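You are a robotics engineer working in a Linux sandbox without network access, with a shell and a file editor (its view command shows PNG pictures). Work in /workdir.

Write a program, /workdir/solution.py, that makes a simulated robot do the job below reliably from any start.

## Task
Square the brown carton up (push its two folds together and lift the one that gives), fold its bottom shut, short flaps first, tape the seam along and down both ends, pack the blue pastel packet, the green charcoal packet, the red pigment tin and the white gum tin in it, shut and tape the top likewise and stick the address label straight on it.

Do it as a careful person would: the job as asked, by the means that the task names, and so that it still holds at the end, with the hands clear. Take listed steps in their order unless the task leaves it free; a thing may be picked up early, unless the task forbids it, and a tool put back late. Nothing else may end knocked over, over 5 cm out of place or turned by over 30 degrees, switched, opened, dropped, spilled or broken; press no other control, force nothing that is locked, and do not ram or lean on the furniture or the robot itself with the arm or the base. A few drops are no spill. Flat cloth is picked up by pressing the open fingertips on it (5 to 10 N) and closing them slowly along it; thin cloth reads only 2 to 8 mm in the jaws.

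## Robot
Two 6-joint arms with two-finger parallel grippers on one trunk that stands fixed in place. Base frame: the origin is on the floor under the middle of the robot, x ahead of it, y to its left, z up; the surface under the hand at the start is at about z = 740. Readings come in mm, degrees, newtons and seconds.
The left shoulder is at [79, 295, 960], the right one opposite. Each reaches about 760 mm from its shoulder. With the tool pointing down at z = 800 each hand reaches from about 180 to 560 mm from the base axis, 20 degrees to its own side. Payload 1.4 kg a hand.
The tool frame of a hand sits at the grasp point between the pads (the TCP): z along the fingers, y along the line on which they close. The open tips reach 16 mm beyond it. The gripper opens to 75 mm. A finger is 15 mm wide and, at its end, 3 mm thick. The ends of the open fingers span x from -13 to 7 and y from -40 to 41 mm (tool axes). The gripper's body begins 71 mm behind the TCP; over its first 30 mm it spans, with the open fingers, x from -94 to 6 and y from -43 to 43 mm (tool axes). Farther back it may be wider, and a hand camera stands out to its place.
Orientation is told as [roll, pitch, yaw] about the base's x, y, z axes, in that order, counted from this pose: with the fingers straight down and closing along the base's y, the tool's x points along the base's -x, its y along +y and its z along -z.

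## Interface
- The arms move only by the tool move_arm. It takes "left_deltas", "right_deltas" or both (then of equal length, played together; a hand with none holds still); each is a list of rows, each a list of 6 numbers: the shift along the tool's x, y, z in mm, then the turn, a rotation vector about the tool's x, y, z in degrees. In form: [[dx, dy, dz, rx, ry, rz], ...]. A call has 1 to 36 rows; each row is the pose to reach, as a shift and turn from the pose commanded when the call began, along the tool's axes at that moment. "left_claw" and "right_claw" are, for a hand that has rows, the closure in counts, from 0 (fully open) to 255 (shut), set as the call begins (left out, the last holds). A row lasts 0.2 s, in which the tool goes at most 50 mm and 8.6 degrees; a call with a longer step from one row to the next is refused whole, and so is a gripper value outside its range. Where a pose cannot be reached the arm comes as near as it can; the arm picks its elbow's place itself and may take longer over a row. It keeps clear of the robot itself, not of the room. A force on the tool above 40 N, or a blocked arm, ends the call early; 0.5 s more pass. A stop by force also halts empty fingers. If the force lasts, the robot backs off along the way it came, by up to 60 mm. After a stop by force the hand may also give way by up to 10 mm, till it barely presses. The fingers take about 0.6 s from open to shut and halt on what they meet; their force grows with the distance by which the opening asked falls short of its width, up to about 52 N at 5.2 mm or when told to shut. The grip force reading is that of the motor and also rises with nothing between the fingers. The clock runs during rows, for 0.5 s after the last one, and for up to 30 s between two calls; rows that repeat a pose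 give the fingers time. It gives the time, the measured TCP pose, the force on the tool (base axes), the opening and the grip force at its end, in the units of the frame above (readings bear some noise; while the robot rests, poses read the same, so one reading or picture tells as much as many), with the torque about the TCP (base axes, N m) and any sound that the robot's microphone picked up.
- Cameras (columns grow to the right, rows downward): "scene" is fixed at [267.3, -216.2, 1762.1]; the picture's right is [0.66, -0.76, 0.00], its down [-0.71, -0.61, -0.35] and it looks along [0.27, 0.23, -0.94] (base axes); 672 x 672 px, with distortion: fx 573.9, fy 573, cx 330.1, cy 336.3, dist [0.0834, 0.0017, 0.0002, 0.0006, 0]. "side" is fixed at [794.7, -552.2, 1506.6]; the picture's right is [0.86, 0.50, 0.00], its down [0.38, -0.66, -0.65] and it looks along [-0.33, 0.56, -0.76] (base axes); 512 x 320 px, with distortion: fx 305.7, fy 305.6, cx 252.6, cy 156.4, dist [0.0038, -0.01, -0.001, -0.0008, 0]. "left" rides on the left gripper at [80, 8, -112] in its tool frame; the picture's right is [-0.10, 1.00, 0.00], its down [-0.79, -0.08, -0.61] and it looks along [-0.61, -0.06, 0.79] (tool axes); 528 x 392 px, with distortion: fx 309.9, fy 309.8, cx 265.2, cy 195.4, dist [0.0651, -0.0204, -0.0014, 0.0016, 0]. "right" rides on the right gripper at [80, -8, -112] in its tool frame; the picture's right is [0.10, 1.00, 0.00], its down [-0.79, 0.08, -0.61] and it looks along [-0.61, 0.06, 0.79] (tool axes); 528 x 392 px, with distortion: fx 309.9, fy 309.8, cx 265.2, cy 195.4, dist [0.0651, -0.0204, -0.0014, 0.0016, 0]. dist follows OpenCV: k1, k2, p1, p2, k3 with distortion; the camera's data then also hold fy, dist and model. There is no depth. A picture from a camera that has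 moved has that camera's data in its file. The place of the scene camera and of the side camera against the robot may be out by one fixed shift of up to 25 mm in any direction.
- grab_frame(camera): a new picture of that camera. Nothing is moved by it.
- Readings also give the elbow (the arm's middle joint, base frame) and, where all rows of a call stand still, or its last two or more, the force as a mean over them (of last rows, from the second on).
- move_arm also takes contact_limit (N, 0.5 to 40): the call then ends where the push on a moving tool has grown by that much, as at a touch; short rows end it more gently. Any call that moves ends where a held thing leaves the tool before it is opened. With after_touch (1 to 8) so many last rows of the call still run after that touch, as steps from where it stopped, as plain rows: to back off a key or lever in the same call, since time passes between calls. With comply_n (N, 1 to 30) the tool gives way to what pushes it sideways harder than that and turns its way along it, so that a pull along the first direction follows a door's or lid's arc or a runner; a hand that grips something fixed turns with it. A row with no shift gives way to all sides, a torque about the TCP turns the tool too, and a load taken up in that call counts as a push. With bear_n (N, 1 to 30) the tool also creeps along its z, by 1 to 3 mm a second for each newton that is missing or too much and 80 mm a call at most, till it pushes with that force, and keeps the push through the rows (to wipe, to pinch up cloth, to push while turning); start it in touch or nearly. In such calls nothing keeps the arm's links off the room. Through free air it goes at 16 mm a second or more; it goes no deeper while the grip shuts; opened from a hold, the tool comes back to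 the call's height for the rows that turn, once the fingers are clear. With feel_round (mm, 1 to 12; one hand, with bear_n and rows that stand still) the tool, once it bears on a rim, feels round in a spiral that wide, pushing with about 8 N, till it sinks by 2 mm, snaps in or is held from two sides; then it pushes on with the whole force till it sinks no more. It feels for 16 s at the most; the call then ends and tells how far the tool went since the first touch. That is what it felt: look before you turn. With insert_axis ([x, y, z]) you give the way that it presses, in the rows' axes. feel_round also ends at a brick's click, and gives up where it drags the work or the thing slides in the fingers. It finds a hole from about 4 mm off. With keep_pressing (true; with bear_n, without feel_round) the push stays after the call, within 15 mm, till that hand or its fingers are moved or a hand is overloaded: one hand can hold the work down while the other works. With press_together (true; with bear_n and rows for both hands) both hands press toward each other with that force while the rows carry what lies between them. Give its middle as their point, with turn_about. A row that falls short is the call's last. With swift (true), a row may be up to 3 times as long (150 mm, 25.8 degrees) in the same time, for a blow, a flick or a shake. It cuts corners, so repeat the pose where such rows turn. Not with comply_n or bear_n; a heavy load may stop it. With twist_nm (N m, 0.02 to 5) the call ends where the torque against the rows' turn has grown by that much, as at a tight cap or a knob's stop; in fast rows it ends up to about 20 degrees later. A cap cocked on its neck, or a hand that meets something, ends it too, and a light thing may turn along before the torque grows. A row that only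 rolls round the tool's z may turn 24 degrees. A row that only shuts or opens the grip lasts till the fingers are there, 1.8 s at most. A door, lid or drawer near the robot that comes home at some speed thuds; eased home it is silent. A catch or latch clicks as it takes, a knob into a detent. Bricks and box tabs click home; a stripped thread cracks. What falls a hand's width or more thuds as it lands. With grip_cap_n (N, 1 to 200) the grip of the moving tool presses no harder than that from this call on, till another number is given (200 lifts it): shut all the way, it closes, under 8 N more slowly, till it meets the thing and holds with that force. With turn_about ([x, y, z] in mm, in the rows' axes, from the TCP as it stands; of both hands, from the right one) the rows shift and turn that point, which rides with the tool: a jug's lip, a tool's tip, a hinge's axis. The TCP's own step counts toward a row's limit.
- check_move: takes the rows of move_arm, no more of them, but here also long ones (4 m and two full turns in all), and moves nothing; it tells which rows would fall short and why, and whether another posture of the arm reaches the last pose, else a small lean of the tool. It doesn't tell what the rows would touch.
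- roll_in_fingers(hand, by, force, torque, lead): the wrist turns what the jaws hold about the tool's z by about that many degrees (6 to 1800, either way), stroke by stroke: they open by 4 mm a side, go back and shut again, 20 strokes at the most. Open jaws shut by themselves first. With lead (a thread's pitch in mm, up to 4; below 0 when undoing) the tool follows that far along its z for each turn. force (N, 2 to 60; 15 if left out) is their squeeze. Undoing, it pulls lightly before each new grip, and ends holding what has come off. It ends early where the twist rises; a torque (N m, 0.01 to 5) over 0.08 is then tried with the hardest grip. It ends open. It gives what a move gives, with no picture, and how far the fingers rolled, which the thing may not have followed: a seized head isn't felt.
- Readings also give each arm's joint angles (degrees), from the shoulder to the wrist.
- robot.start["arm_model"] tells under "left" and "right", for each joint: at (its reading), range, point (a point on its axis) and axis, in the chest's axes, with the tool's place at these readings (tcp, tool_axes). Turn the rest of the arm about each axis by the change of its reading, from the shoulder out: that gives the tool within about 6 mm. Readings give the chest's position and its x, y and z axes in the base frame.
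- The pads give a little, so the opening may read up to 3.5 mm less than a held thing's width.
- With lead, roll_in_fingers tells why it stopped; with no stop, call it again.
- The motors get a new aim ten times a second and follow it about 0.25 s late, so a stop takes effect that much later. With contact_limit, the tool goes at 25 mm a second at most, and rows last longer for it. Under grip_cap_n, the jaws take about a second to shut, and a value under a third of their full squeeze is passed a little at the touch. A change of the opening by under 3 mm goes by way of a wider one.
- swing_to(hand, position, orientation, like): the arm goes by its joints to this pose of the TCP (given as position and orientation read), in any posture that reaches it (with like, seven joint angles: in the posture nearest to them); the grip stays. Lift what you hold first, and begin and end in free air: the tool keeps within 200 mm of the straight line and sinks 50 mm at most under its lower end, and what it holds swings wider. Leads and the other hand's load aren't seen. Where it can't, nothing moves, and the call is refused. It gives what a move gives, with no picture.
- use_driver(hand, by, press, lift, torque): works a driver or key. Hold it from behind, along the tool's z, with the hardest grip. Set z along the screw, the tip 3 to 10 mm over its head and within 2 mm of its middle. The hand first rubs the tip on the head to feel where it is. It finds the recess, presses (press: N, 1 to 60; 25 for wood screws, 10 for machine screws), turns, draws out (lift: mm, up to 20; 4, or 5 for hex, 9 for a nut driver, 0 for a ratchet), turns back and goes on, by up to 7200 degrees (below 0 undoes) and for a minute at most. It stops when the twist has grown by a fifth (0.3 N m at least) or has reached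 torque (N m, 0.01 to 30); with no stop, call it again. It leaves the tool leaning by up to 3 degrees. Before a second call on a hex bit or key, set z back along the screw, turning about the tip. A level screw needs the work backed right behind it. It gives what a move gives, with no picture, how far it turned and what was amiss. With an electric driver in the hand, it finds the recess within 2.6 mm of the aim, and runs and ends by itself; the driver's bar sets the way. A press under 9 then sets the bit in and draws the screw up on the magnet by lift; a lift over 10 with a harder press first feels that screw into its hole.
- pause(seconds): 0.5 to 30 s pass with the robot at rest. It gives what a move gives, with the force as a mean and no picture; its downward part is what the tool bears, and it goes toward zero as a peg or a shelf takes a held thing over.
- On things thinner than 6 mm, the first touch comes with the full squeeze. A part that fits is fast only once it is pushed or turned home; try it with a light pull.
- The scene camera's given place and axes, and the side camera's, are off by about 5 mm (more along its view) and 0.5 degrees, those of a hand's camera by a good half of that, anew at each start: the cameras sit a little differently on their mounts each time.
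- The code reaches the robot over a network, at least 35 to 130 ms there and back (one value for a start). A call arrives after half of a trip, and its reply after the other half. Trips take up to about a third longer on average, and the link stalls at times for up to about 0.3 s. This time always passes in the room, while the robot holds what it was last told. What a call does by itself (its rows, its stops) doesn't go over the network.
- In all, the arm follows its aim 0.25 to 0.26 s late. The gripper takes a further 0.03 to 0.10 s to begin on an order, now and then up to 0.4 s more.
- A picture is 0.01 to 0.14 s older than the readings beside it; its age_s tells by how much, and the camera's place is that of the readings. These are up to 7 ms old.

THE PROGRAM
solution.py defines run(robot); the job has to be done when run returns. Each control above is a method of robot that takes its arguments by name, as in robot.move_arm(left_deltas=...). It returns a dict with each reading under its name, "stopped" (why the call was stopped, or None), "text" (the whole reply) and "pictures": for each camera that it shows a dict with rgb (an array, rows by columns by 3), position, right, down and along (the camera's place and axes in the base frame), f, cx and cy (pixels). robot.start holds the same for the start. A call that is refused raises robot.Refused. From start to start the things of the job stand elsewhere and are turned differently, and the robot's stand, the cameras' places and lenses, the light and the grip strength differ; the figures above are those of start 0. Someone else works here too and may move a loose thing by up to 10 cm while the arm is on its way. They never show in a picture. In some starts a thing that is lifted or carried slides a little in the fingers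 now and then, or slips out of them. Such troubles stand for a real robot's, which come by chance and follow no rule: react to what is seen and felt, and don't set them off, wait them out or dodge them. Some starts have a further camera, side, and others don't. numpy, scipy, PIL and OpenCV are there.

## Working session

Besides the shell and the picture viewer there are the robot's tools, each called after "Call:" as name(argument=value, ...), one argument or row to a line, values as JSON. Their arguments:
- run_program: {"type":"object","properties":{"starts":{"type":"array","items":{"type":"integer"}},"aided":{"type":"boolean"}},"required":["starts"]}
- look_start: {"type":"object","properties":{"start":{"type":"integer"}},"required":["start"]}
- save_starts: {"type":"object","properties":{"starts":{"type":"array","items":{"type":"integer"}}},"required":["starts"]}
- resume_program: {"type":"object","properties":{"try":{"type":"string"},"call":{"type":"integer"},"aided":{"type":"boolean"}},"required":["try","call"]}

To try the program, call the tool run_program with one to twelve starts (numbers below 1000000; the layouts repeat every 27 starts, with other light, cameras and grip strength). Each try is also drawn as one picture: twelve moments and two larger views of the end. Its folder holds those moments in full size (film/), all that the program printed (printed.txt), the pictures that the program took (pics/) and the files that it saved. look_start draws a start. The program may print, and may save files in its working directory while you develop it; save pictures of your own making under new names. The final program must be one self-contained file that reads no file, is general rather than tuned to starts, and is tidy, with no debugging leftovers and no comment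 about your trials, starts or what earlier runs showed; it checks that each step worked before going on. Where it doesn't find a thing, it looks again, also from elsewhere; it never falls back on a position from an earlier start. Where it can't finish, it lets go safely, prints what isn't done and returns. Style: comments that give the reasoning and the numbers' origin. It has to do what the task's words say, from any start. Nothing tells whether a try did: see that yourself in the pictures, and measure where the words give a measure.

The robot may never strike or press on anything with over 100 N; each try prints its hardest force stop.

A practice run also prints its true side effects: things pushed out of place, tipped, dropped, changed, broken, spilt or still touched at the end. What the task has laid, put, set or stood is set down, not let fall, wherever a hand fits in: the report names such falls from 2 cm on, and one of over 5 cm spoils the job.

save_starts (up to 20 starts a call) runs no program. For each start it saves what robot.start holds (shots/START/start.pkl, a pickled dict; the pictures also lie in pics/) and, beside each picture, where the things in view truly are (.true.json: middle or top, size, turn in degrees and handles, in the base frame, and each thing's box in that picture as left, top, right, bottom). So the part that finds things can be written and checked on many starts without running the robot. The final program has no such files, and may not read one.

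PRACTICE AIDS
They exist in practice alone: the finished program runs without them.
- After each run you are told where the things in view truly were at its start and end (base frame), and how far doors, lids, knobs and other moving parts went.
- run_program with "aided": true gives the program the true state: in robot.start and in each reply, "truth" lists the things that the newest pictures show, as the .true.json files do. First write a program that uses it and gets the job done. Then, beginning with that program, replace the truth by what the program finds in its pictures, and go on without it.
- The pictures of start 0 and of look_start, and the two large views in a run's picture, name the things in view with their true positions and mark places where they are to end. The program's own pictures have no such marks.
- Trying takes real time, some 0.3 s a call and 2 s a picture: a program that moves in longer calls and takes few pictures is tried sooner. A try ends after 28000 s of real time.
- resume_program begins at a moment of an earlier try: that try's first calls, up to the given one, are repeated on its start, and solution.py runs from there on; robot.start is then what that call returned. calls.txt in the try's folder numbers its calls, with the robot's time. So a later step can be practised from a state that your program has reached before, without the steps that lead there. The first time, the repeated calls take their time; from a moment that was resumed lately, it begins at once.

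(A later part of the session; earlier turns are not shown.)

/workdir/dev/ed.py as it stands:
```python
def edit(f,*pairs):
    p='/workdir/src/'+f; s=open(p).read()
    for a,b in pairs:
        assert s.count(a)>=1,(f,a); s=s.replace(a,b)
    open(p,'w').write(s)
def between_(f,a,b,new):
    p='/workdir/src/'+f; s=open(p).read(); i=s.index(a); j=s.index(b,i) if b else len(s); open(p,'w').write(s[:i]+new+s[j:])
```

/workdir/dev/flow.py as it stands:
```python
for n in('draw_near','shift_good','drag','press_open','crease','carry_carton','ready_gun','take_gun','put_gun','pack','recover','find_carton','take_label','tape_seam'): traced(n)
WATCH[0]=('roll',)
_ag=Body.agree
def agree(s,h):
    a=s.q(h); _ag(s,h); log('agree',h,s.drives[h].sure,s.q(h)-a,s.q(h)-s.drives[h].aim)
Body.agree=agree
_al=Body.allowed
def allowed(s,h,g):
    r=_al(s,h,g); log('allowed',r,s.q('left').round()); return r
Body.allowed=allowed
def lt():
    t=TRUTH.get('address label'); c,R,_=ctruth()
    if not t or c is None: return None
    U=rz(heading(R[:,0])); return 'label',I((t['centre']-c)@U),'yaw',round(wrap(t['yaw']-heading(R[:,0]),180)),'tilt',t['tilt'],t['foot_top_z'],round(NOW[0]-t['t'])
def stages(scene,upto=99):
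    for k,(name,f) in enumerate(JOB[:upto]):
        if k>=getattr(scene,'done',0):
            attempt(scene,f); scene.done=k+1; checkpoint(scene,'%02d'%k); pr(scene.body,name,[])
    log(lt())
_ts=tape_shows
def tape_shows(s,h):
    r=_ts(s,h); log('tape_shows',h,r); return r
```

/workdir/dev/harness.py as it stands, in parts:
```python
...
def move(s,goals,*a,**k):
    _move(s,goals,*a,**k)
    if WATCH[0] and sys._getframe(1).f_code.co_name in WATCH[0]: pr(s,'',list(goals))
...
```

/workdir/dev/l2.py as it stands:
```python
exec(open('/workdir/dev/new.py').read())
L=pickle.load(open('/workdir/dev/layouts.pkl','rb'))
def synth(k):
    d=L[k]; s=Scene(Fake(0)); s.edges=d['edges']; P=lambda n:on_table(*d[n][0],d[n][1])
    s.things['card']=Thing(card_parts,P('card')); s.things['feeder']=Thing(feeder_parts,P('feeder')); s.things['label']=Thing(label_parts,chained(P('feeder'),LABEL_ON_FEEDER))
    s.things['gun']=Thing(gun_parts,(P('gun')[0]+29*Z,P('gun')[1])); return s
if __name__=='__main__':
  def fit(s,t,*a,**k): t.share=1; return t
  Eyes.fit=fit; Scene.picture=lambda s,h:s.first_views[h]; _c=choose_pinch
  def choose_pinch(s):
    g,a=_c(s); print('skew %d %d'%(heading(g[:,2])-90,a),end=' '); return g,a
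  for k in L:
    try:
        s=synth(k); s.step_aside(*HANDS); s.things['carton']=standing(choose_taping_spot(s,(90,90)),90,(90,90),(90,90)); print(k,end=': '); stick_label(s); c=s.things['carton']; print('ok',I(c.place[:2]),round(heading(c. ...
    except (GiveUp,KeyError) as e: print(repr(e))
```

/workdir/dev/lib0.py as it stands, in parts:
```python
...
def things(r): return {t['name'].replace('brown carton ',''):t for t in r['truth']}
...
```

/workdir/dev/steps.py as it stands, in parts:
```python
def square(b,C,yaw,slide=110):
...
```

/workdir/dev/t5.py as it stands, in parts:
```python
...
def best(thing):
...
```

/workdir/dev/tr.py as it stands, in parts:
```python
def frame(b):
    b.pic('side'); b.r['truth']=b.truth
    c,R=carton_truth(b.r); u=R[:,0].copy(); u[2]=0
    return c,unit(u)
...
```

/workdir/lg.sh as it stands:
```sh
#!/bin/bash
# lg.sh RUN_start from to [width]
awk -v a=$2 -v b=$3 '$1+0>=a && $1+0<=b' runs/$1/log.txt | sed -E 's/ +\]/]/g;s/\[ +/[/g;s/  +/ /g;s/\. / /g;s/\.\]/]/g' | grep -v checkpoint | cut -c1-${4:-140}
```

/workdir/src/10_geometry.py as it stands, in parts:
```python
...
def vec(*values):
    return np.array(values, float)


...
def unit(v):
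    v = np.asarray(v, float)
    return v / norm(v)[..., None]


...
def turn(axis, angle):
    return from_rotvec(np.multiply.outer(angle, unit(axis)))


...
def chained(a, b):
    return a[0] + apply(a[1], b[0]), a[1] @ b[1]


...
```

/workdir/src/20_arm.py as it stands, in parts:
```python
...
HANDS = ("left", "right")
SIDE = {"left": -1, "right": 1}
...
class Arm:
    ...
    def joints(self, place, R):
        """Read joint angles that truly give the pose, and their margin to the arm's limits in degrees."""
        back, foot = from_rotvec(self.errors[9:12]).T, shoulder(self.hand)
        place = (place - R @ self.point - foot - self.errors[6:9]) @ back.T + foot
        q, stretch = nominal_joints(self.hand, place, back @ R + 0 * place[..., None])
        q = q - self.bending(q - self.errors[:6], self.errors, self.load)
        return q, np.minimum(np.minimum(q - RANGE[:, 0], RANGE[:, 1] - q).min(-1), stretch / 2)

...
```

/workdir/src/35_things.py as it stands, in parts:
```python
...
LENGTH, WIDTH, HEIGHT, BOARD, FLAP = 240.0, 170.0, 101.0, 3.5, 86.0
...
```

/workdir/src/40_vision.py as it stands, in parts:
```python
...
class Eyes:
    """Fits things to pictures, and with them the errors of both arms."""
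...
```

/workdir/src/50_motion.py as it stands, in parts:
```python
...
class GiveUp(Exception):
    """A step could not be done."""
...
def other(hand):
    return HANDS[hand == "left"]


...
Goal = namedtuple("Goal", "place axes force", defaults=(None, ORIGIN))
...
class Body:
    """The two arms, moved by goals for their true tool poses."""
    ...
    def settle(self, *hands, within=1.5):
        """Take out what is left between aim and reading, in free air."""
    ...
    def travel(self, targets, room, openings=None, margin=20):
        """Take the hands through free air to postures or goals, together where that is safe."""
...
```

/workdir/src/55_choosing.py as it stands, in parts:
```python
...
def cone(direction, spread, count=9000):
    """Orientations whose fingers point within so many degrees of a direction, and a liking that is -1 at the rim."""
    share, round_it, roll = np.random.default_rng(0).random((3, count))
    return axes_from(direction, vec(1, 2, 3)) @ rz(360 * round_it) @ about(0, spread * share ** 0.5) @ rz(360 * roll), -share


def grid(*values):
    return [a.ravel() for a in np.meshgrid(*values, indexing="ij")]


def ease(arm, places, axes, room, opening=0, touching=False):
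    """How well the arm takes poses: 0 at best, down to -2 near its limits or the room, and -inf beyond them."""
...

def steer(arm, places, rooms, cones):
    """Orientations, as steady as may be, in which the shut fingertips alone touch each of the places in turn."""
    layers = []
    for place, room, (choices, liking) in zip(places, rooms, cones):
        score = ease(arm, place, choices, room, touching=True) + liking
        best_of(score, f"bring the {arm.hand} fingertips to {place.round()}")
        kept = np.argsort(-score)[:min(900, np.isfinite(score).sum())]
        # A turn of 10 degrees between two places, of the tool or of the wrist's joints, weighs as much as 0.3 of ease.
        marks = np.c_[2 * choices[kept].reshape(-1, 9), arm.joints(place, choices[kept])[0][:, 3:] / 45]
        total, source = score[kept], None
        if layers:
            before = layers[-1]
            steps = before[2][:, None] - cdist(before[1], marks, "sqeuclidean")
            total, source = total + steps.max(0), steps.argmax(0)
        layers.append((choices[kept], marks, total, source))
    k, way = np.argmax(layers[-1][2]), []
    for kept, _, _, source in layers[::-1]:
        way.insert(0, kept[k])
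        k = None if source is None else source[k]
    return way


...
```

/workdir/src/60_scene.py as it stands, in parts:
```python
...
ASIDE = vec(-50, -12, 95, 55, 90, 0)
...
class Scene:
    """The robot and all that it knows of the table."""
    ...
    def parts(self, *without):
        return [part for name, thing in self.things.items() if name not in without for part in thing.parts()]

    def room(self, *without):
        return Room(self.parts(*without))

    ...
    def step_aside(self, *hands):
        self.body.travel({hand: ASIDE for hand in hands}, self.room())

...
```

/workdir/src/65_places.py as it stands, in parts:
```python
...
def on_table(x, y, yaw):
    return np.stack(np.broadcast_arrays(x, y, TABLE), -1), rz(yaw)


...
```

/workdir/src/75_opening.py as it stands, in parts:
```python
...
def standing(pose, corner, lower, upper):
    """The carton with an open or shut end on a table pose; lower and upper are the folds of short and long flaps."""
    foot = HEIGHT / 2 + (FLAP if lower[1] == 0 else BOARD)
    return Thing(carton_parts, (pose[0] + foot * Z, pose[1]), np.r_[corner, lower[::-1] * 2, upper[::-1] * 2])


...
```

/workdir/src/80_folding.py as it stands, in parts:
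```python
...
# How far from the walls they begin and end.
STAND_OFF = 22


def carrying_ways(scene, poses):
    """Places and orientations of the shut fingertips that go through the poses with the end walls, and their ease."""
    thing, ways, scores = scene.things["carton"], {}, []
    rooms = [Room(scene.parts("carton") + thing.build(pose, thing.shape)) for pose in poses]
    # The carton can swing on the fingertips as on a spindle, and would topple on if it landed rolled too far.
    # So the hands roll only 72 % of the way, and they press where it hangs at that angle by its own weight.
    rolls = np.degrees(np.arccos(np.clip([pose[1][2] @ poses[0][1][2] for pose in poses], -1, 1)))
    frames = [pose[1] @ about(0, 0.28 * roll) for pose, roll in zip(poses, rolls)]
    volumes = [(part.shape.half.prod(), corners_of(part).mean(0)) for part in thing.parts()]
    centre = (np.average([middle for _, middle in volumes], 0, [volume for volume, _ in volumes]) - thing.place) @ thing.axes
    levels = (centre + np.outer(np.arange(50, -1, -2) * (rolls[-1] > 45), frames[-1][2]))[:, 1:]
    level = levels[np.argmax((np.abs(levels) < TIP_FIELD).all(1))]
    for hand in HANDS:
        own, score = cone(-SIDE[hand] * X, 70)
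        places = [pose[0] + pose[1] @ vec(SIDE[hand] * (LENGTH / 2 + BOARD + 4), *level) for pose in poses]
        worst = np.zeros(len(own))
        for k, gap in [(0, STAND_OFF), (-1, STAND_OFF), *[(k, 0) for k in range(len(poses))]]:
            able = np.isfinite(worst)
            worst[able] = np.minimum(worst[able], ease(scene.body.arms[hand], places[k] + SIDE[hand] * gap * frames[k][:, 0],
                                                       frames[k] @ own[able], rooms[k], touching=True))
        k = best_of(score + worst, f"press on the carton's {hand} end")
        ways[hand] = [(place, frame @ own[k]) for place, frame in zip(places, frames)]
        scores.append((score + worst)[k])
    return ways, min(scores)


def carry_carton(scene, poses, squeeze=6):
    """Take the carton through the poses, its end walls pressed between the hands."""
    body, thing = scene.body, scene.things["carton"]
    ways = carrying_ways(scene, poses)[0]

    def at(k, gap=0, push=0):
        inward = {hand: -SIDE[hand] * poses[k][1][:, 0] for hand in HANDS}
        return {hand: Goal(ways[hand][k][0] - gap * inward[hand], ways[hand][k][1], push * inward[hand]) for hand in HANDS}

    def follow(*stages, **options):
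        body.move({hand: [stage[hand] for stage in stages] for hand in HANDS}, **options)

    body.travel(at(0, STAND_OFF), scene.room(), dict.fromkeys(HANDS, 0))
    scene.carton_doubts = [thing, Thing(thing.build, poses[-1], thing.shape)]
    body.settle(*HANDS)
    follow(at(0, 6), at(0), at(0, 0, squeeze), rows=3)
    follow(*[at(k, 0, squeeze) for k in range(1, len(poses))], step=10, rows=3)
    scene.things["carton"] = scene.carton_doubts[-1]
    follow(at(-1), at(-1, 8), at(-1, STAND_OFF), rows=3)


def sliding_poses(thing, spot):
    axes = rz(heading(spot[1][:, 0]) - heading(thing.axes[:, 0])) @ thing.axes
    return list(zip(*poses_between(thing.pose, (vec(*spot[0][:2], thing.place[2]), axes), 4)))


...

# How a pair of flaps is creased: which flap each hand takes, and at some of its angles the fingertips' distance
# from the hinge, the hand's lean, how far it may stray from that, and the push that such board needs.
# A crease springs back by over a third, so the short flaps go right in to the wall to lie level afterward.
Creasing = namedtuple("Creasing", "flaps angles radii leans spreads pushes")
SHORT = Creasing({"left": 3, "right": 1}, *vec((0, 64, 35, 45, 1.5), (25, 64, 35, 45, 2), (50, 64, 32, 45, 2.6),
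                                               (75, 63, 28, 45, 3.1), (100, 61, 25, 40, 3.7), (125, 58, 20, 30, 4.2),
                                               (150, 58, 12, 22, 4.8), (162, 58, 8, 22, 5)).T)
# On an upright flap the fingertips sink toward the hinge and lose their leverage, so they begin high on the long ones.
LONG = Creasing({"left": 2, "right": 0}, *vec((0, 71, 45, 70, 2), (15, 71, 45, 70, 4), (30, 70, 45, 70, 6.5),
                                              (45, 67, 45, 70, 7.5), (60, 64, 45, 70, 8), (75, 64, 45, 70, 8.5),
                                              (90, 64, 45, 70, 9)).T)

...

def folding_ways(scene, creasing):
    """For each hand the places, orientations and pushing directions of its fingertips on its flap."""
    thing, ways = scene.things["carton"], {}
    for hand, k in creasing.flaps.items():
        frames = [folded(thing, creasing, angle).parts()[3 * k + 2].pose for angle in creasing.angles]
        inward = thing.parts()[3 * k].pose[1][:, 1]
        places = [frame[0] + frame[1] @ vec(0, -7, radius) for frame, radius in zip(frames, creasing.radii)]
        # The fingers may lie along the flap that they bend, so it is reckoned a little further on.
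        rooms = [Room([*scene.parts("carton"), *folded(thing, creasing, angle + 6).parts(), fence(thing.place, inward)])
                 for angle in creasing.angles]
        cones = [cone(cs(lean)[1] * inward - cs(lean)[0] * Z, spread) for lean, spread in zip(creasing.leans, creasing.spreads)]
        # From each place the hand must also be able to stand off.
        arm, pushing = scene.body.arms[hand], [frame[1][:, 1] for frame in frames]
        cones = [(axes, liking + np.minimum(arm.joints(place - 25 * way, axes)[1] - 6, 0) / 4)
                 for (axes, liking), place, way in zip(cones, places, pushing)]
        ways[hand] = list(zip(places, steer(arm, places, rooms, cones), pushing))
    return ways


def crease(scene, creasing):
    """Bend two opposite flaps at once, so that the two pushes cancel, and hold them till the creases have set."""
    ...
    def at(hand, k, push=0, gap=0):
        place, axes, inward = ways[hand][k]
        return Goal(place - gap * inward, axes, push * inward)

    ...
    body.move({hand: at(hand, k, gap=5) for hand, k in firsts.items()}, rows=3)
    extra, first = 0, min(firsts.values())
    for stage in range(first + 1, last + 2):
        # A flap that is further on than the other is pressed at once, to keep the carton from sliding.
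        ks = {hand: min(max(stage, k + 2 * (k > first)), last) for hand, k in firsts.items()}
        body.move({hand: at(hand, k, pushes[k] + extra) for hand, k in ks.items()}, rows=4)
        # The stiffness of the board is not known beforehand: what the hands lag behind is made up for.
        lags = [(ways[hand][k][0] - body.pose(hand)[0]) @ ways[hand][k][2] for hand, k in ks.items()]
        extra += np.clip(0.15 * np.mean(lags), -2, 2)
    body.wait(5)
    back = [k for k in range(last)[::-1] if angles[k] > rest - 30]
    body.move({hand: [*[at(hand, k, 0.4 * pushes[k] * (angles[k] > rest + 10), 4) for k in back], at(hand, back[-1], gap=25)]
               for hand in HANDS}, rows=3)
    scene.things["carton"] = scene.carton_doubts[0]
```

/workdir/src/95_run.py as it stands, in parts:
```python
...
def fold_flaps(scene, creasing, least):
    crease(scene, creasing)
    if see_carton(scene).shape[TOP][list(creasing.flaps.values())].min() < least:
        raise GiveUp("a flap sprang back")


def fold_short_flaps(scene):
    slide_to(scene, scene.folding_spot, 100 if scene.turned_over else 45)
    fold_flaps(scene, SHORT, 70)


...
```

```bash
cd /workdir && cp -r src /workdir/src_bak_0800 && cat > /tmp/e2.py <<'EOF'
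exec(open('/workdir/dev/ed.py').read())
edit('55_choosing.py',
('''def grid(*values):''','''def flat_on(choices, normal):
    """The orientations of a cone, rolled so that both open fingertips touch a face; those side by side are liked best."""
    axes, liking = choices
    fingers = axes[:, :, 2]
    across = unit(np.cross(fingers, normal))
    across *= np.sign((across * axes[:, :, 1]).sum(1))[:, None]
    return np.stack([np.cross(across, fingers), across, fingers], -1), liking - (across[:, 2] / 0.3) ** 2


def grid(*values):'''),
('''def steer(arm, places, rooms, cones):
    """Orientations, as steady as may be, in which the shut fingertips alone touch each of the places in turn."""''',
'''def steer(arm, places, rooms, cones, opening=0):
    """Orientations, as steady as may be, in which the fingertips alone touch each of the places in turn."""'''),
('''ease(arm, place, choices, room, touching=True) + liking''','''ease(arm, place, choices, room, opening, touching=True) + liking'''))
edit('80_folding.py',
('''STAND_OFF = 22


def carrying_ways(scene, poses):
    """Places and orientations of the shut fingertips that go through the poses with the end walls, and their ease."""
    thing, ways, scores = scene.things["carton"], {}, []
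''','''STAND_OFF = 22
# With all its flaps open the carton is so floppy that shut fingertips, pushed together, would fold it flat again.
# Opened so far, the two fingertips of each hand keep its end walls square.
SQUARING_JAWS = 60


def carrying_ways(scene, poses, opening):
    """Places and orientations of the fingertips that go through the poses with the end walls."""
    thing, ways = scene.things["carton"], {}
'''),
('''        own, score = cone(-SIDE[hand] * X, 70)
''','''        choices = cone(-SIDE[hand] * X, 70)
        own, score = flat_on(choices, X) if opening else choices
'''),
('''frames[k] @ own[able], rooms[k], touching=True))''','''frames[k] @ own[able], rooms[k], opening, touching=True))'''),
('''        scores.append((score + worst)[k])
    return ways, min(scores)
''','''    return ways
'''),
('''    ways = carrying_ways(scene, poses)[0]
''','''    opening = SQUARING_JAWS * (thing.shape[1:].max() < 60)
    ways = carrying_ways(scene, poses, opening)
'''),
('''    body.travel(at(0, STAND_OFF), scene.room(), dict.fromkeys(HANDS, 0))''','''    body.travel(at(0, STAND_OFF), scene.room(), dict.fromkeys(HANDS, opening))'''),
('''# How a pair of flaps is creased: which flap each hand takes, and at some of its angles the fingertips' distance
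# from the hinge, the hand's lean, how far it may stray from that, and the push that such board needs.''',
'''# How a pair of flaps is creased: which flap each hand takes, the jaws' opening, and at some of the flap's angles the
# fingertips' distance from the hinge, the hand's lean, how far it may stray from that, and the push that such board needs.'''),
('''"flaps angles radii leans spreads pushes")
SHORT = Creasing({"left": 3, "right": 1}, *vec((0, 64, 35, 45, 1.5), (25, 64, 35, 45, 2), (50, 64, 32, 45, 2.6),
                                               (75, 63, 28, 45, 3.1), (100, 61, 25, 40, 3.7), (125, 58, 20, 30, 4.2),
                                               (150, 58, 12, 22, 4.8), (162, 58, 8, 22, 5)).T)''',
'''"flaps opening angles radii leans spreads pushes")
SHORT = Creasing({"left": 3, "right": 1}, SQUARING_JAWS,
                 *vec((0, 64, 35, 45, 1.5), (25, 64, 35, 45, 2), (50, 64, 32, 45, 2.6), (75, 63, 28, 45, 3.1),
                      (100, 61, 25, 40, 3.7), (125, 58, 20, 30, 4.2), (150, 58, 12, 22, 4.8), (162, 58, 8, 22, 5)).T)'''),
('''LONG = Creasing({"left": 2, "right": 0}, *vec((0, 71, 45, 70, 2), (15, 71, 45, 70, 4), (30, 70, 45, 70, 6.5),
                                              (45, 67, 45, 70, 7.5), (60, 64, 45, 70, 8), (75, 64, 45, 70, 8.5),
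                                              (90, 64, 45, 70, 9)).T)''',
'''LONG = Creasing({"left": 2, "right": 0}, 0,
                *vec((0, 71, 45, 70, 2), (15, 71, 45, 70, 4), (30, 70, 45, 70, 6.5), (45, 67, 45, 70, 7.5),
                     (60, 64, 45, 70, 8), (75, 64, 45, 70, 8.5), (90, 64, 45, 70, 9)).T)'''),
('''        # From each place the hand must also be able to stand off.
        arm, pushing = scene.body.arms[hand], [frame[1][:, 1] for frame in frames]
''','''        arm, pushing = scene.body.arms[hand], [frame[1][:, 1] for frame in frames]
        if creasing.opening:
            cones = list(map(flat_on, cones, pushing))
        # From each place the hand must also be able to stand off.
'''),
('''steer(arm, places, rooms, cones), pushing))''','''steer(arm, places, rooms, cones, creasing.opening), pushing))'''),
('''                scene.room(), dict.fromkeys(HANDS, 0))
    body.settle(*HANDS)
    rest,''','''                scene.room(), dict.fromkeys(HANDS, creasing.opening))
    body.settle(*HANDS)
    rest,'''),
('''        extra += np.clip''','''        if np.mean(lags) > 40:
            raise GiveUp("the flaps do not give")
        extra += np.clip'''),
('''def folding_ways(scene, creasing):''','''def ease_outward(scene, k):
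    """Nudge a long flap outward: leaning in by a mere 2 degrees, its end would bar the short flaps' way."""
    body, thing = scene.body, scene.things["carton"]
    place, axes = chained(thing.parts()[3 * k + 2].pose, (vec(0, 5, FLAP - 17), np.eye(3)))
    # The fingertips come down inside it, and go on till it or the whole light carton has given by a centimetre.
    places = place + np.outer([22, 22, -12], axes[:, 1]) + np.outer([38, 0, 0], Z)
    choices, liking = cone(-Z - 0.5 * axes[:, 1], 45)
    scores = [liking + np.min([ease(body.arms[hand], place, choices, scene.room(), touching=True)
                               for place in (*places[:2], place)], 0)
              + np.minimum(body.arms[hand].joints(places[2], choices)[1] - 4, 0) for hand in HANDS]
    i, j = best_of(scores, "ease a long flap outward")
    hand = HANDS[i]
    body.travel({other(hand): ASIDE, hand: Goal(places[0], choices[j])}, scene.room(), {hand: 0})
    body.settle(hand)
    body.move({hand: map(Goal, places[[1, 2, 2, 1, 0]])}, step=9, rows=2)


def folding_ways(scene, creasing):'''))
edit('95_run.py',
('''    fold_flaps(scene, SHORT, 70)''','''    for k in LONG.flaps.values():
        ease_outward(scene, k)
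    fold_flaps(scene, SHORT, 70)'''))
EOF
python /tmp/e2.py && grep -n "carrying_ways" src/*.py dev/flow.py; cat > dev/t19.py <<'EOF'
__name__='x'; exec(open('/workdir/dev/l2.py').read())
def fit(s,t,*a,**k): t.share=1; return t
Eyes.fit=fit; Scene.picture=lambda s,h:s.first_views[h]; log=lambda *a:None
_q=Body.q; Body.q=lambda s,h:s.drives[h].aim if hasattr(s,'drives') else _q(s,h)
_b=best_of; SC=[]
def best_of(sc,what):
    k=_b(sc,what); SC.append((what,np.asarray(sc)[k],k)); return k
for k in (list(L) if len(sys.argv)<2 else map(int,sys.argv[1:])):
    s=synth(k); s.step_aside(*HANDS); x=max(390,s.edges[0]+92); fs=on_table(x,300-np.sqrt(520**2-(x-60)**2),-90); o='%2d x %d '%(k,x)
    for dy,lower,go in((-170,(0,0),1),(-95,(0,0),0),(0,(0,0),0),(0,(90,90),0)):
        s.step_aside(*HANDS); s.things['carton']=standing((fs[0]+dy*Y,fs[1]),88,lower,(0,0)); SC.clear()
        try:
            if go: carry_carton(s,sliding_poses(s.things['carton'],fs)); o+=' carry %s'%np.round([c[1] for c in SC],1); continue
            t=s.body.robot.t
            for j in LONG.flaps.values(): ease_outward(s,j)
            o+=' | nudge %s %ds'%(' '.join('%s%.1f'%('LR'[c[2][0]],c[1]) for c in SC),s.body.robot.t-t); SC.clear()
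            crease(s,SHORT); o+=' cr %.1f %.1f'%(min(c[1] for c in SC[:8]),min(c[1] for c in SC[8:]))
        except GiveUp as e: o+=' FAIL '+str(e)
    print(o,flush=True)
EOF
python dev/t19.py
```

```text
src/80_folding.py:14:def carrying_ways(scene, poses, opening):
src/80_folding.py:44:    ways = carrying_ways(scene, poses, opening)
src/92_label.py:65:            if k == 0 or carrying_ways(scene, sliding_poses(carton, (spots[0][k], spots[1][k]))):
 0 x 390  carry [-0.  -1.2] | nudge R-0.0 R-0.9 16s cr -2.6 -0.3 | nudge R-0.0 R-0.8 16s cr -0.3 -0.3 | nudge R-0.0 R-0.2 17s cr -0.3 -0.3
 1 x 398  carry [-0.  -1.1] | nudge R-0.0 R-0.9 16s cr -2.4 -0.3 | nudge R-0.0 R-0.9 16s cr -0.3 -0.3 | nudge R-0.0 R-0.2 17s cr -0.3 -0.3
 2 x 418  carry [-0. -1.] | nudge R-0.0 R-0.9 16s cr -2.0 -0.3 | nudge R-0.0 R-0.9 18s cr -0.3 -0.3 | nudge R-0.0 R-0.2 17s cr -0.3 -0.3
 3 x 390  carry [-0.  -1.2] | nudge R-0.0 R-0.9 16s cr -2.6 -0.3 | nudge R-0.0 R-0.8 16s cr -0.3 -0.3 | nudge R-0.0 R-0.2 17s cr -0.3 -0.3
 4 x 390  carry [-0.  -1.2] | nudge R-0.0 R-0.9 16s cr -2.6 -0.3 | nudge R-0.0 R-0.8 16s cr -0.3 -0.3 | nudge R-0.0 R-0.2 17s cr -0.3 -0.3
 5 x 478  carry [-0.  -0.6] | nudge R-0.0 R-1.1 15s cr -1.5 -0.3 | nudge R-0.0 L-1.3 21s cr -0.3 -0.3 | nudge R-0.0 R-0.6 17s cr -0.3 -0.3
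 6 x 390  carry [-0.  -1.2] | nudge R-0.0 R-0.9 16s cr -2.6 -0.3 | nudge R-0.0 R-0.8 16s cr -0.3 -0.3 | nudge R-0.0 R-0.2 17s cr -0.3 -0.3
 7 x 390  carry [-0.  -1.2] | nudge R-0.0 R-0.9 16s cr -2.6 -0.3 | nudge R-0.0 R-0.8 16s cr -0.3 -0.3 | nudge R-0.0 R-0.2 17s cr -0.3 -0.3
 8 x 390  carry [-0.  -1.2] | nudge R-0.0 R-0.9 16s cr -2.6 -0.3 | nudge R-0.0 R-0.8 16s cr -0.3 -0.3 | nudge R-0.0 R-0.2 17s cr -0.3 -0.3
 9 x 390  carry [-0.  -1.2] | nudge R-0.0 R-0.9 16s cr -2.6 -0.3 | nudge R-0.0 R-0.8 16s cr -0.3 -0.3 | nudge R-0.0 R-0.2 17s cr -0.3 -0.3
10 x 390  carry [-0.  -1.2] | nudge R-0.0 R-0.9 16s cr -2.6 -0.3 | nudge R-0.0 R-0.8 16s cr -0.3 -0.3 | nudge R-0.0 R-0.2 17s cr -0.3 -0.3
11 x 418  carry [-0. -1.] | nudge R-0.0 R-0.9 16s cr -2.0 -0.3 | nudge R-0.0 R-0.9 18s cr -0.3 -0.3 | nudge R-0.0 R-0.2 17s cr -0.3 -0.3
12 x 390  carry [-0.  -1.2] | nudge R-0.0 R-0.9 16s cr -2.6 -0.3 | nudge R-0.0 R-0.8 16s cr -0.3 -0.3 | nudge R-0.0 R-0.2 17s cr -0.3 -0.3
13 x 390  carry [-0.  -1.2] | nudge R-0.0 R-0.9 16s cr -2.6 -0.3 | nudge R-0.0 R-0.8 16s cr -0.3 -0.3 | nudge R-0.0 R-0.2 17s cr -0.3 -0.3
14 x 390  carry [-0.  -1.2] | nudge R-0.0 R-0.9 16s cr -2.6 -0.3 | nudge R-0.0 R-0.8 16s cr -0.3 -0.3 | nudge R-0.0 R-0.2 17s cr -0.3 -0.3
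15 x 422  carry [-0. -1.] | nudge R-0.0 R-0.9 16s cr -2.0 -0.3 | nudge R-0.0 R-0.9 22s cr -0.3 -0.3 | nudge R-0.0 R-0.2 17s cr -0.3 -0.3
16 x 390  carry [-0.  -1.2] | nudge R-0.0 R-0.9 16s cr -2.6 -0.3 | nudge R-0.0 R-0.8 16s cr -0.3 -0.3 | nudge R-0.0 R-0.2 17s cr -0.3 -0.3
17 x 390  carry [-0.  -1.2] | nudge R-0.0 R-0.9 16s cr -2.6 -0.3 | nudge R-0.0 R-0.8 16s cr -0.3 -0.3 | nudge R-0.0 R-0.2 17s cr -0.3 -0.3
18 x 410  carry [-0. -1.] | nudge R-0.0 R-0.9 16s cr -2.1 -0.3 | nudge R-0.0 R-0.9 18s cr -0.3 -0.3 | nudge R-0.0 R-0.2 17s cr -0.3 -0.3
19 x 410  carry [-0. -1.] | nudge R-0.0 R-0.9 16s cr -2.1 -0.3 | nudge R-0.0 R-0.9 18s cr -0.3 -0.3 | nudge R-0.0 R-0.2 17s cr -0.3 -0.3
20 x 390  carry [-0.  -1.2] | nudge R-0.0 R-0.9 16s cr -2.6 -0.3 | nudge R-0.0 R-0.8 16s cr -0.3 -0.3 | nudge R-0.0 R-0.2 17s cr -0.3 -0.3
21 x 390  carry [-0.  -1.2] | nudge R-0.0 R-0.9 16s cr -2.6 -0.3 | nudge R-0.0 R-0.8 16s cr -0.3 -0.3 | nudge R-0.0 R-0.2 17s cr -0.3 -0.3
22 x 390  carry [-0.  -1.2] | nudge R-0.0 R-0.9 16s cr -2.6 -0.3 | nudge R-0.0 R-0.8 16s cr -0.3 -0.3 | nudge R-0.0 R-0.2 17s cr -0.3 -0.3
23 x 390  carry [-0.  -1.2] | nudge R-0.0 R-0.9 16s cr -2.6 -0.3 | nudge R-0.0 R-0.8 16s cr -0.3 -0.3 | nudge R-0.0 R-0.2 17s cr -0.3 -0.3
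24 x 434  carry [-0.  -0.9] | nudge R-0.0 R-0.9 16s cr -1.9 -0.3 | nudge R-0.0 R-1.0 22s cr -0.3 -0.3 | nudge R-0.0 R-0.3 17s cr -0.3 -0.3
25 x 390  carry [-0.  -1.2] | nudge R-0.0 R-0.9 16s cr -2.6 -0.3 | nudge R-0.0 R-0.8 16s cr -0.3 -0.3 | nudge R-0.0 R-0.2 17s cr -0.3 -0.3
26 x 390  carry [-0.  -1.2] | nudge R-0.0 R-0.9 16s cr -2.6 -0.3 | nudge R-0.0 R-0.8 16s cr -0.3 -0.3 | nudge R-0.0 R-0.2 17s cr -0.3 -0.3
```

```bash
cd /workdir && sed -i 's/def carrying_ways(scene, poses, opening):/def carrying_ways(scene, poses, opening=0):/' src/80_folding.py && sed -i 's/((-170,(0,0),1),(-95,(0,0),0),(0,(0,0),0),(0,(90,90),0))/((-45,(0,0),0),(45,(0,0),0),(100,(90,90),0),(-60,(90,90),0))/' dev/t19.py && python dev/t19.py 0 5 24; cat src/92_label.py; ./lg.sh 074_start27 1120 1260 180 | head -40
```

```text
 0 x 390  | nudge R-0.0 R-0.9 16s cr -0.5 -0.3 | nudge R-0.0 R-0.8 17s cr -0.3 -0.3 | nudge L-0.0 L-0.2 16s cr -0.3 -0.3 | nudge R-0.0 R-0.2 16s cr -0.3 -0.3
 5 x 478  | nudge R-0.0 R-1.2 20s cr -0.5 -0.3 | nudge L-0.0 L-1.2 15s cr -0.3 -0.4 | nudge L-0.0 L-0.4 16s cr -0.3 -0.6 | nudge R-0.0 R-0.4 19s cr -0.3 -0.3
24 x 434  | nudge R-0.0 R-0.9 19s cr -0.5 -0.3 | nudge R-0.0 R-1.0 22s cr -0.3 -0.3 | nudge L-0.0 L-0.3 19s cr -0.3 -0.3 | nudge R-0.0 R-0.3 17s cr -0.3 -0.3


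# ---------------------------------------------------------------- the label

# Where the fingertips hold the label: 14 mm in from the end that overhangs the feeder by 33 mm.
PINCH = vec(0, -43, 0)
# From there it reaches 100 mm, and droops by about so many degrees more than the fingers slope.
LABEL_REACH, DROOP = 100, 11
# At this slope of the fingers, the gripper's body stays clear of the carton's top.
LAYING_SLOPE = 35
# Its place, as the instruction card shows it: on the near flap, with its length along the seam.
LABEL_ON_CARTON = vec(0, -40, HEIGHT / 2 + BOARD), rz(-90)
# The label is pressed on at these points in turn, from its far end to the held one and from its middle outward.
DABS = vec(*[(x, y, 0) for y in np.linspace(51, -51, 7) for x in (0, 16, 32, -16, -32)])
LABEL_STRIP = block(-38, 38, 0, 28.5, -0.3, 0.3)


def held_label_parts(pose, shape):
    """The label hanging from its pinched point.  shape: how it has slid and turned in the fingers, and its droop."""
    pose = stepped(pose, vec(*shape[:2], 0, 0, 0, shape[2]))
    edge, parts = carried(pose, vec(0, -57, 0) - PINCH), []
    for share in (0.2, 0.9, 1.2, 1.3):
        parts.append(Part(LABEL_STRIP, (edge.ravel(), pose[1] @ about(0, -share * shape[3])), "pale"))
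        edge = edge + 28.5 * parts[-1].pose[1][:, 1]
    return parts


def laying_way(spot, chord):
    """The pose of the label's pinched point as it swings down about the far end, which touches first and sticks."""
    return chained(spot, (57 * Y + about(0, -chord) @ (-LABEL_REACH * Y), about(0, -LAYING_SLOPE)))


def choose_pinch(scene):
    """The fingers' axes on the label, and the slope at which they take it; the less it is bent and skewed the better."""
    skew, flip, slope = grid(np.arange(-30, 31, 10), [0, 180], np.arange(5, 46, 5))
    grips, label = rz(skew) @ axes_from(Y, X) @ rz(flip), scene.things["label"]
    scores = [ease(scene.body.arms["left"], carried(label.pose, PINCH - back * Y), label.axes @ about(0, -slope) @ grips,
                   scene.room("label", "carton"), 30) for back in (0, 45)]
    k = best_of(np.min(scores, 0) - slope / 20 - np.abs(skew) / 30, "take the label")
    return grips[k], slope[k]


def labelling_spot(scene, grip, pinching):
    """The nearest spot at which the carton is clear of the left hand at the feeder, and suits it for laying the label."""
    arm, carton, others = scene.body.arms["left"], scene.things["carton"], scene.parts("carton")
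    here = *carton.place[:2], heading(carton.axes[:, 0])
    x, y, yaw = (np.r_[now, values] for now, values in
                 zip(here, grid(np.arange(360, 540, 15.0), np.arange(-290, 0, 15.0), np.arange(-90, -29, 10.0))))
    spots, (centres, radii) = on_table(x, y, yaw), arm.balls(arm.joints(*pinching)[0], 30)
    poses, outline = standing(spots, 90, (90, 90), (90, 90)).pose, carried(spots, FOOTPRINT)
    beyond = np.abs(carried(inverse(poses), centres.reshape(-1, 3))) - (vec(LENGTH, WIDTH, HEIGHT) / 2 + BOARD)
    from_hand = (norm(beyond.clip(min=0)) - np.tile(radii, len(centres))).min(-1)
    # On its way there it keeps clear of the other things, and the fingertips need room at its ends.
    gap, now = free_plan([corners_of(part) for part in others]), outline[0]
    from_things = np.min([gap(now + share * (outline - now)).min(-1) for share in (0.3, 0.6, 1)], 0)
    reach = norm((carried(spots, LENGTH / 2 * X)[:, 0] - shoulder("right"))[:, :2])
    spare = np.min([from_hand - 25, from_things - min(30, from_things[0]), outline[..., 0].min(-1) - scene.edges[0] + 30,
                    545 - reach], 0)
    laying = [ease(arm, place, axes @ grip, Room(others)) for place, axes in
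              (laying_way(chained(poses, LABEL_ON_CARTON), chord) for chord in (0, 60))]
    merit = np.min(laying, 0) + np.minimum(spare, 0) / 5 - norm(outline - now).max(-1) / 300
    while True:
        k, = best_of(merit, "label the carton")
        with suppress(GiveUp):
            if k == 0 or carrying_ways(scene, sliding_poses(carton, (spots[0][k], spots[1][k]))):
                return spots[0][k], spots[1][k]
        merit[norm(outline - outline[k]).max(-1) < 25] = -np.inf


def take_label(scene):
    """Peel the label off the feeder, one finger over it and one under it."""
    body, (grip, slope) = scene.body, choose_pinch(scene)

    def at(back=0, up=0):
        return Goal(*chained(scene.things["label"].pose, (PINCH + vec(0, -back, up), about(0, -slope) @ grip)))

    slide_to(scene, labelling_spot(scene, grip, poses_between(at(45), at(), 3)), 15)
    scene.step_aside("right")
    scene.things["label"] = Thing(near_label_parts, scene.things["label"].pose)
    scene.look("left", outline_of(scene.things["label"]), distances=(190, 330))
    unmoved = scene.confirm("label", "left")
    scene.things["feeder"] = Thing(feeder_parts, chained(scene.things["label"].pose, inverse(LABEL_ON_FEEDER)))
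    if not unmoved:
        raise GiveUp("the label was no longer in its place")
    body.travel({"left": at(45)}, scene.room(), {"left": 30})
    body.settle("left")
    body.move({"left": at()}, step=10)
    body.settle("left")
    body.grip("left", 0, rows=5, grip_cap_n=200)
    body.move({"left": [at(0, 6), at(10, 20), at(30, 45), at(55, 75)]}, step=7)
    scene.in_hand["left"] = Held("label", scene.things.pop("label"), (ORIGIN, grip), 0)
    outline = outline_of(Thing(held_label_parts, (ORIGIN, np.eye(3)), (0, 0, 0, DROOP)))
    body.arms["left"].held = np.c_[outline @ grip + TIP, np.full(len(outline), 4)]


def label_in_fingers(scene, grip):
    """The grasp that the left hand truly has on the label, as the right camera shows it."""
    tips, views = scene.body.pose("left"), []
    label = Thing(held_label_parts, (tips[0], tips[1] @ grip.T), (0, 0, 0, DROOP))
    for count in range(5):
        views.append(scene.look("right", outline_of(label)[::3], distances=(220, 360), unlike=views))
        if count:
            found = scene.eyes.fit(label, views, np.r_[0, 0, 2, 3, 3, 0, 5, 5, 6, 4])
            if found.share > 0.5:
                return chained(inverse(stepped((ORIGIN, np.eye(3)), vec(*found.shape[:2], 0, 0, 0, found.shape[2]))),
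                               (ORIGIN, grip))
    scene.body.arms["left"].empty()
    scene.things["label"] = scene.in_hand.pop("left").thing
    raise GiveUp("the label was not seen in the fingers")


def dabbing_axes(scene, spot, holding):
    """How the shut right fingers stand to press all over the label, clear of the left hand at the goal where it holds that."""
    left, right = scene.body.arms.values()
    holder, (axes, liking) = left.balls(left.joints(*holding[:2])[0]), cone(-Z, 50, 4000)
    score = liking + np.min([ease(right, place, axes, scene.room(), touching=True)
                             for place in carried(spot, DABS[[2, 4, -3, -1]])], 0)
    able = np.isfinite(score)
    gaps = np.min([ball_gap(right.balls(right.joints(place, axes[able])[0], 0), holder) for place in carried(spot, DABS[15:20])], 0)
    score[able] += np.where(gaps > 8, np.minimum(gaps / 12, 2), -np.inf)
    return axes[best_of(score, "press the label on")]


def dab(body, spot, points):
    """Press with the right fingertips on each of the label's points in turn, and stay on the last."""
    for place in carried(spot, points):
        # The push is built up only once the tips are down, since the packed carton hardly gives.
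        with suppress(GiveUp):
            body.move({"right": [Goal(body.aim("right").place + 9 * Z), Goal(place + 9 * Z), Goal(place + Z),
                                 Goal(place, None, -3 * Z), Goal(place, None, -6 * Z)]}, rows=2)


def lay_label(scene):
    """Lay the label on the carton with the left hand, and let it go once the right one has pressed half of it on."""
    body, left = scene.body, scene.body.arms["left"]
    if "left" not in scene.in_hand:
        take_label(scene)
    grip, chords = scene.in_hand["left"].grasp[1], np.linspace(LAYING_SLOPE + DROOP + 4, 4, 6)
    place, axes = laying_way(chained(scene.things["carton"].pose, LABEL_ON_CARTON), chords[0])
    body.travel({"left": Goal(place + 35 * Z, axes @ grip)}, scene.room())
    body.settle("left")
    grasp = label_in_fingers(scene, grip)
    spot = chained(see_carton(scene, 4, 0, 0, ("right", "right"), from_here=True).pose, LABEL_ON_CARTON)
    first, *way = (Goal(*chained(laying_way(spot, chord), grasp)) for chord in chords)
    body.grip("right", 0)
    body.move({"left": first._replace(place=first.place + 8 * Z)}, step=8)
    body.settle("left", within=1)
    left.held = NOTHING
    axes = dabbing_axes(scene, spot, way[-1])
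    body.move({"left": [first, *way]}, step=6)
    body.travel({"right": Goal(carried(spot, DABS[0])[0] + 30 * Z, axes)}, scene.room())
    body.settle("right")
    dab(body, spot, DABS[[*range(20), 15]])
    # The glue clings to the lower finger, which is drawn out from under the label while the right hand holds that down.
    with suppress(GiveUp):
        body.move({"left": Goal(way[-1].place + 4 * Z)}, {"left": 9}, rows=3)
        body.move({"left": [Goal(way[-1].place - back * spot[1][:, 1] + up * Z) for back, up in ((22, 5), (50, 25))]}, step=4)
        body.move({"right": Goal(body.aim("right").place + 30 * Z)}, step=10)
    scene.things[scene.in_hand.pop("left").name], scene.dabbing = Thing(near_label_parts, spot), axes


def press_label(scene):
    """Press the rest of the label on, and see that it lies straight."""
    body, label, views = scene.body, scene.things["label"], []
    body.travel({"left": ASIDE, "right": Goal(carried(label.pose, DABS[20])[0] + 30 * Z, scene.dabbing)}, scene.room())
    body.settle("right")
    dab(body, label.pose, DABS[20:])
    body.move({"right": Goal(body.aim("right").place + 40 * Z)}, step=10)
    body.grip("right", 75)
    for _ in range(2):
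        views.append(scene.look("right", outline_of(label), distances=(220, 360), unlike=views))
    found = scene.eyes.fit(label, views, sliding(label, 6, 4))
    if found.share < 0.5 or abs(wrap(heading(found.axes[:, 0]) - heading(label.axes[:, 0]))) > 8:
        raise GiveUp("the label was not seen lying straight on the carton")
1137.3 fit 2 share 0.69 [465.9 -80.1 794] -40.0 moved [0.9 -0.1 0] [91.9 90 90 90 90 90 90 90 90]
1137.3 fit 2 share 0.69 [468.2 -78.3 794] -39.9 moved [-11.8 -19.7 0] [91.9 90 90 90 90 90 90 90 90]
1144.4 fit 1 share 0.97 [646 198.2 815] -86.2 moved [0.2 2.6 0] 
1176.9 fit 2 share 0.43 [435.3 -105.7 961.5] -129.5 moved [0 0 1.3] [-0.2 1.7 -0.8 12.4]
1179.0 fit 3 share 0.35 [435.3 -105.7 961.5] -129.5 moved [0 0 1.3] [-0.2 1.7 -0.8 12.4]
1181.3 fit 4 share 0.38 [435.3 -105.7 960.7] -129.6 moved [0 0 0.5] [3.5 1.5 -0.5 11.6]
1183.6 fit 5 share 0.42 [435.3 -105.7 959.2] -129.5 moved [0 0 -1] [1.8 0.1 -0.6 14.1]
1183.6 > recover
1190.3 > take_label
1197.4 fit 1 share 0.00 [646 198.2 815] -86.2 moved [0 0 0] 
1205.4 fit 3 share 0.00 [514 528 815] -91.0 moved [0 0 0] 
1210.3 fit 4 share 0.00 [514 528 815] -91.0 moved [0 0 0] 
1213.6 fit 5 share 0.00 [514 528 815] -91.0 moved [0 0 0] 
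1220.9 fit 6 share 0.00 [518 528 815] -91.0 moved [0 0 0] 
1224.5 fit 7 share 0.00 [518 528 815] -91.0 moved [0 0 0] 
1224.5 ! take_label the label was not found
1224.5 > recover
1231.3 > take_label
1240.6 fit 1 share 0.00 [646 198.2 815] -86.2 moved [0 0 0] 
```

```bash
cd /workdir && cat dev/t9.py; grep -ah -B0 'fit [2-5] share.* \[[^]]*\] \[[-0-9. ]*\]$' runs/0[67]*/log.txt | awk 'NF>=15 && NF<=18' | grep -aE '\[[-0-9.]+ +[-0-9.]+ +[-0-9.]+ +[-0-9.]+\]$' | awk '{printf "%s:%s ",$3,$5}'; echo; sed -n '/^class Eyes/,$p' src/40_vision.py
```

```text
exec(open('/workdir/dev/new.py').read())
from itertools import product
def get(run,t0,t1):
    V,_=saved(run); out=[loads(b) for t,n,b in V if t0<=t<=t1]
    arms={h:Arm(h) for h in HANDS}
    for h in HANDS: arms[h].errors=out[-1][1][h]
    E=Eyes(arms); E.cov=out[-1][2]; return [o[0] for o in out],E,out[-1][3]
for run,t0,t1 in(('067_start22',922,941),('067_start22',965,972),('067_start22',1023,1027),('067_start22',1023,1043),('067_start22',1225,1248)):
    V,E,T=get(run,t0,t1); old=T['carton']; print(t0,len(V),old.place,old.shape)
    if t0>1000: old=Thing(old.build,(vec(427,-118,old.place[2]),rz(-38)),old.shape)
    for a,b in product((5,50),repeat=2):
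        g=Thing(old.build,old.pose,old.shape); g.shape[[5,7]]=a,b; t=time.time()
        f=E.fit(g,V,np.r_[10,10,0,0,0,4,3,0,0,0,0,10,10,10,10]); print('  ',a,b,'%.2f'%f.share,f.place,f.shape[TOP],'%.1fs'%(time.time()-t))
2:0.53 2:0.53 2:0.62 2:0.59 2:0.53 2:0.59 2:0.43 3:0.35 
class Eyes:
    """Fits things to pictures, and with them the errors of both arms."""

    def __init__(self, arms):
        self.arms = arms
        self.cov = np.diag(np.tile(ERROR_SPREAD, 2) ** 2)

    def camera(self, view):
        return self.arms[view.hand].camera(view.q, load=view.load)

    def fit(self, thing, views, spread, learn=False, least=0.4):
        """The thing as the views show it.  spread: how far its shift, turn and shape may be off (0: known)."""
        spread = np.asarray(spread, float)
        free = np.eye(len(spread))[spread > 0]
        n, m = len(ERRORS), len(free)
        prior = np.r_[self.arms["left"].errors, self.arms["right"].errors, np.zeros(m)]
        information = block_diag(np.linalg.inv(self.cov), np.diag(spread[spread > 0] ** -2))
        jitter = np.diag(np.r_[JITTER, np.zeros(m)] ** 2)

        def model(x):
            return [part for part in thing.changed(x @ free).parts() if part.colour]

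        def expected(view, z):
            own = n * HANDS.index(view.hand)
            trials = z[own:own + n] + 0.01 * np.eye(n + 1, n, -1)
            places, axes = self.arms[view.hand].camera(view.q, trials, view.load)
            T = np.zeros((6 + m, len(z)))
            T[:6, own:own + n] = pose_step((places[0], axes[0]), (places[1:], axes[1:])).T / 0.01
            T[6:, 2 * n:] = np.eye(m)
            return (places[0], axes[0]), T

        def solve(matches, z):
            H, g = information.copy(), information @ (prior - z)
            for k, match in matches.items():
                camera, T = expected(views[k], z)
                miss = np.r_[pose_step(match.camera, camera), z[2 * n:] - match.x]
                soften = np.linalg.inv(np.eye(6 + m) + match.H @ jitter)
                H += T.T @ soften @ match.H @ T
                g += T.T @ soften @ (match.g - match.H @ miss)
            cov = np.linalg.inv(H)
            return z + cov @ g, cov

        # Each view is matched with the help of those before it, then again with the help of all the others.
        # Any of the first few may lead, in case the leading one locks on to something else.
        best = None
        for lead in range(min(3, len(views))):
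            matches, z, tried = {}, prior, {}
            for k in [*np.roll(range(len(views)), -lead)] * min(2, len(views)):
                matches.pop(k, None)
                z, cov = solve(matches, z)
                camera, T = expected(views[k], z)
                match = tried[k] = match_view(views[k], model, camera, z[2 * n:], T @ cov @ T.T + jitter)
                if match and match.share > least:
                    matches[k] = match
                    z = solve(matches, z)[0]
            votes = [match.points[1] for match in tried.values() if match]
            share = np.concatenate(votes).mean() if matches else 0.0
            if best is None or share > best[0]:
                best = share, sum(map(len, votes)), solve(matches, z)
            if len(matches) == len(votes) and share > least + 0.2:
                break
        share, count, (z, cov) = best
        found = thing.changed(z[2 * n:] @ free)
        found.share, found.support = share, (share - 1 / 3) * count
        if learn and share > least + 0.15:
            self.arms["left"].errors, self.arms["right"].errors, self.cov = z[:n], z[n:2 * n], cov[:2 * n, :2 * n]
        return found
```

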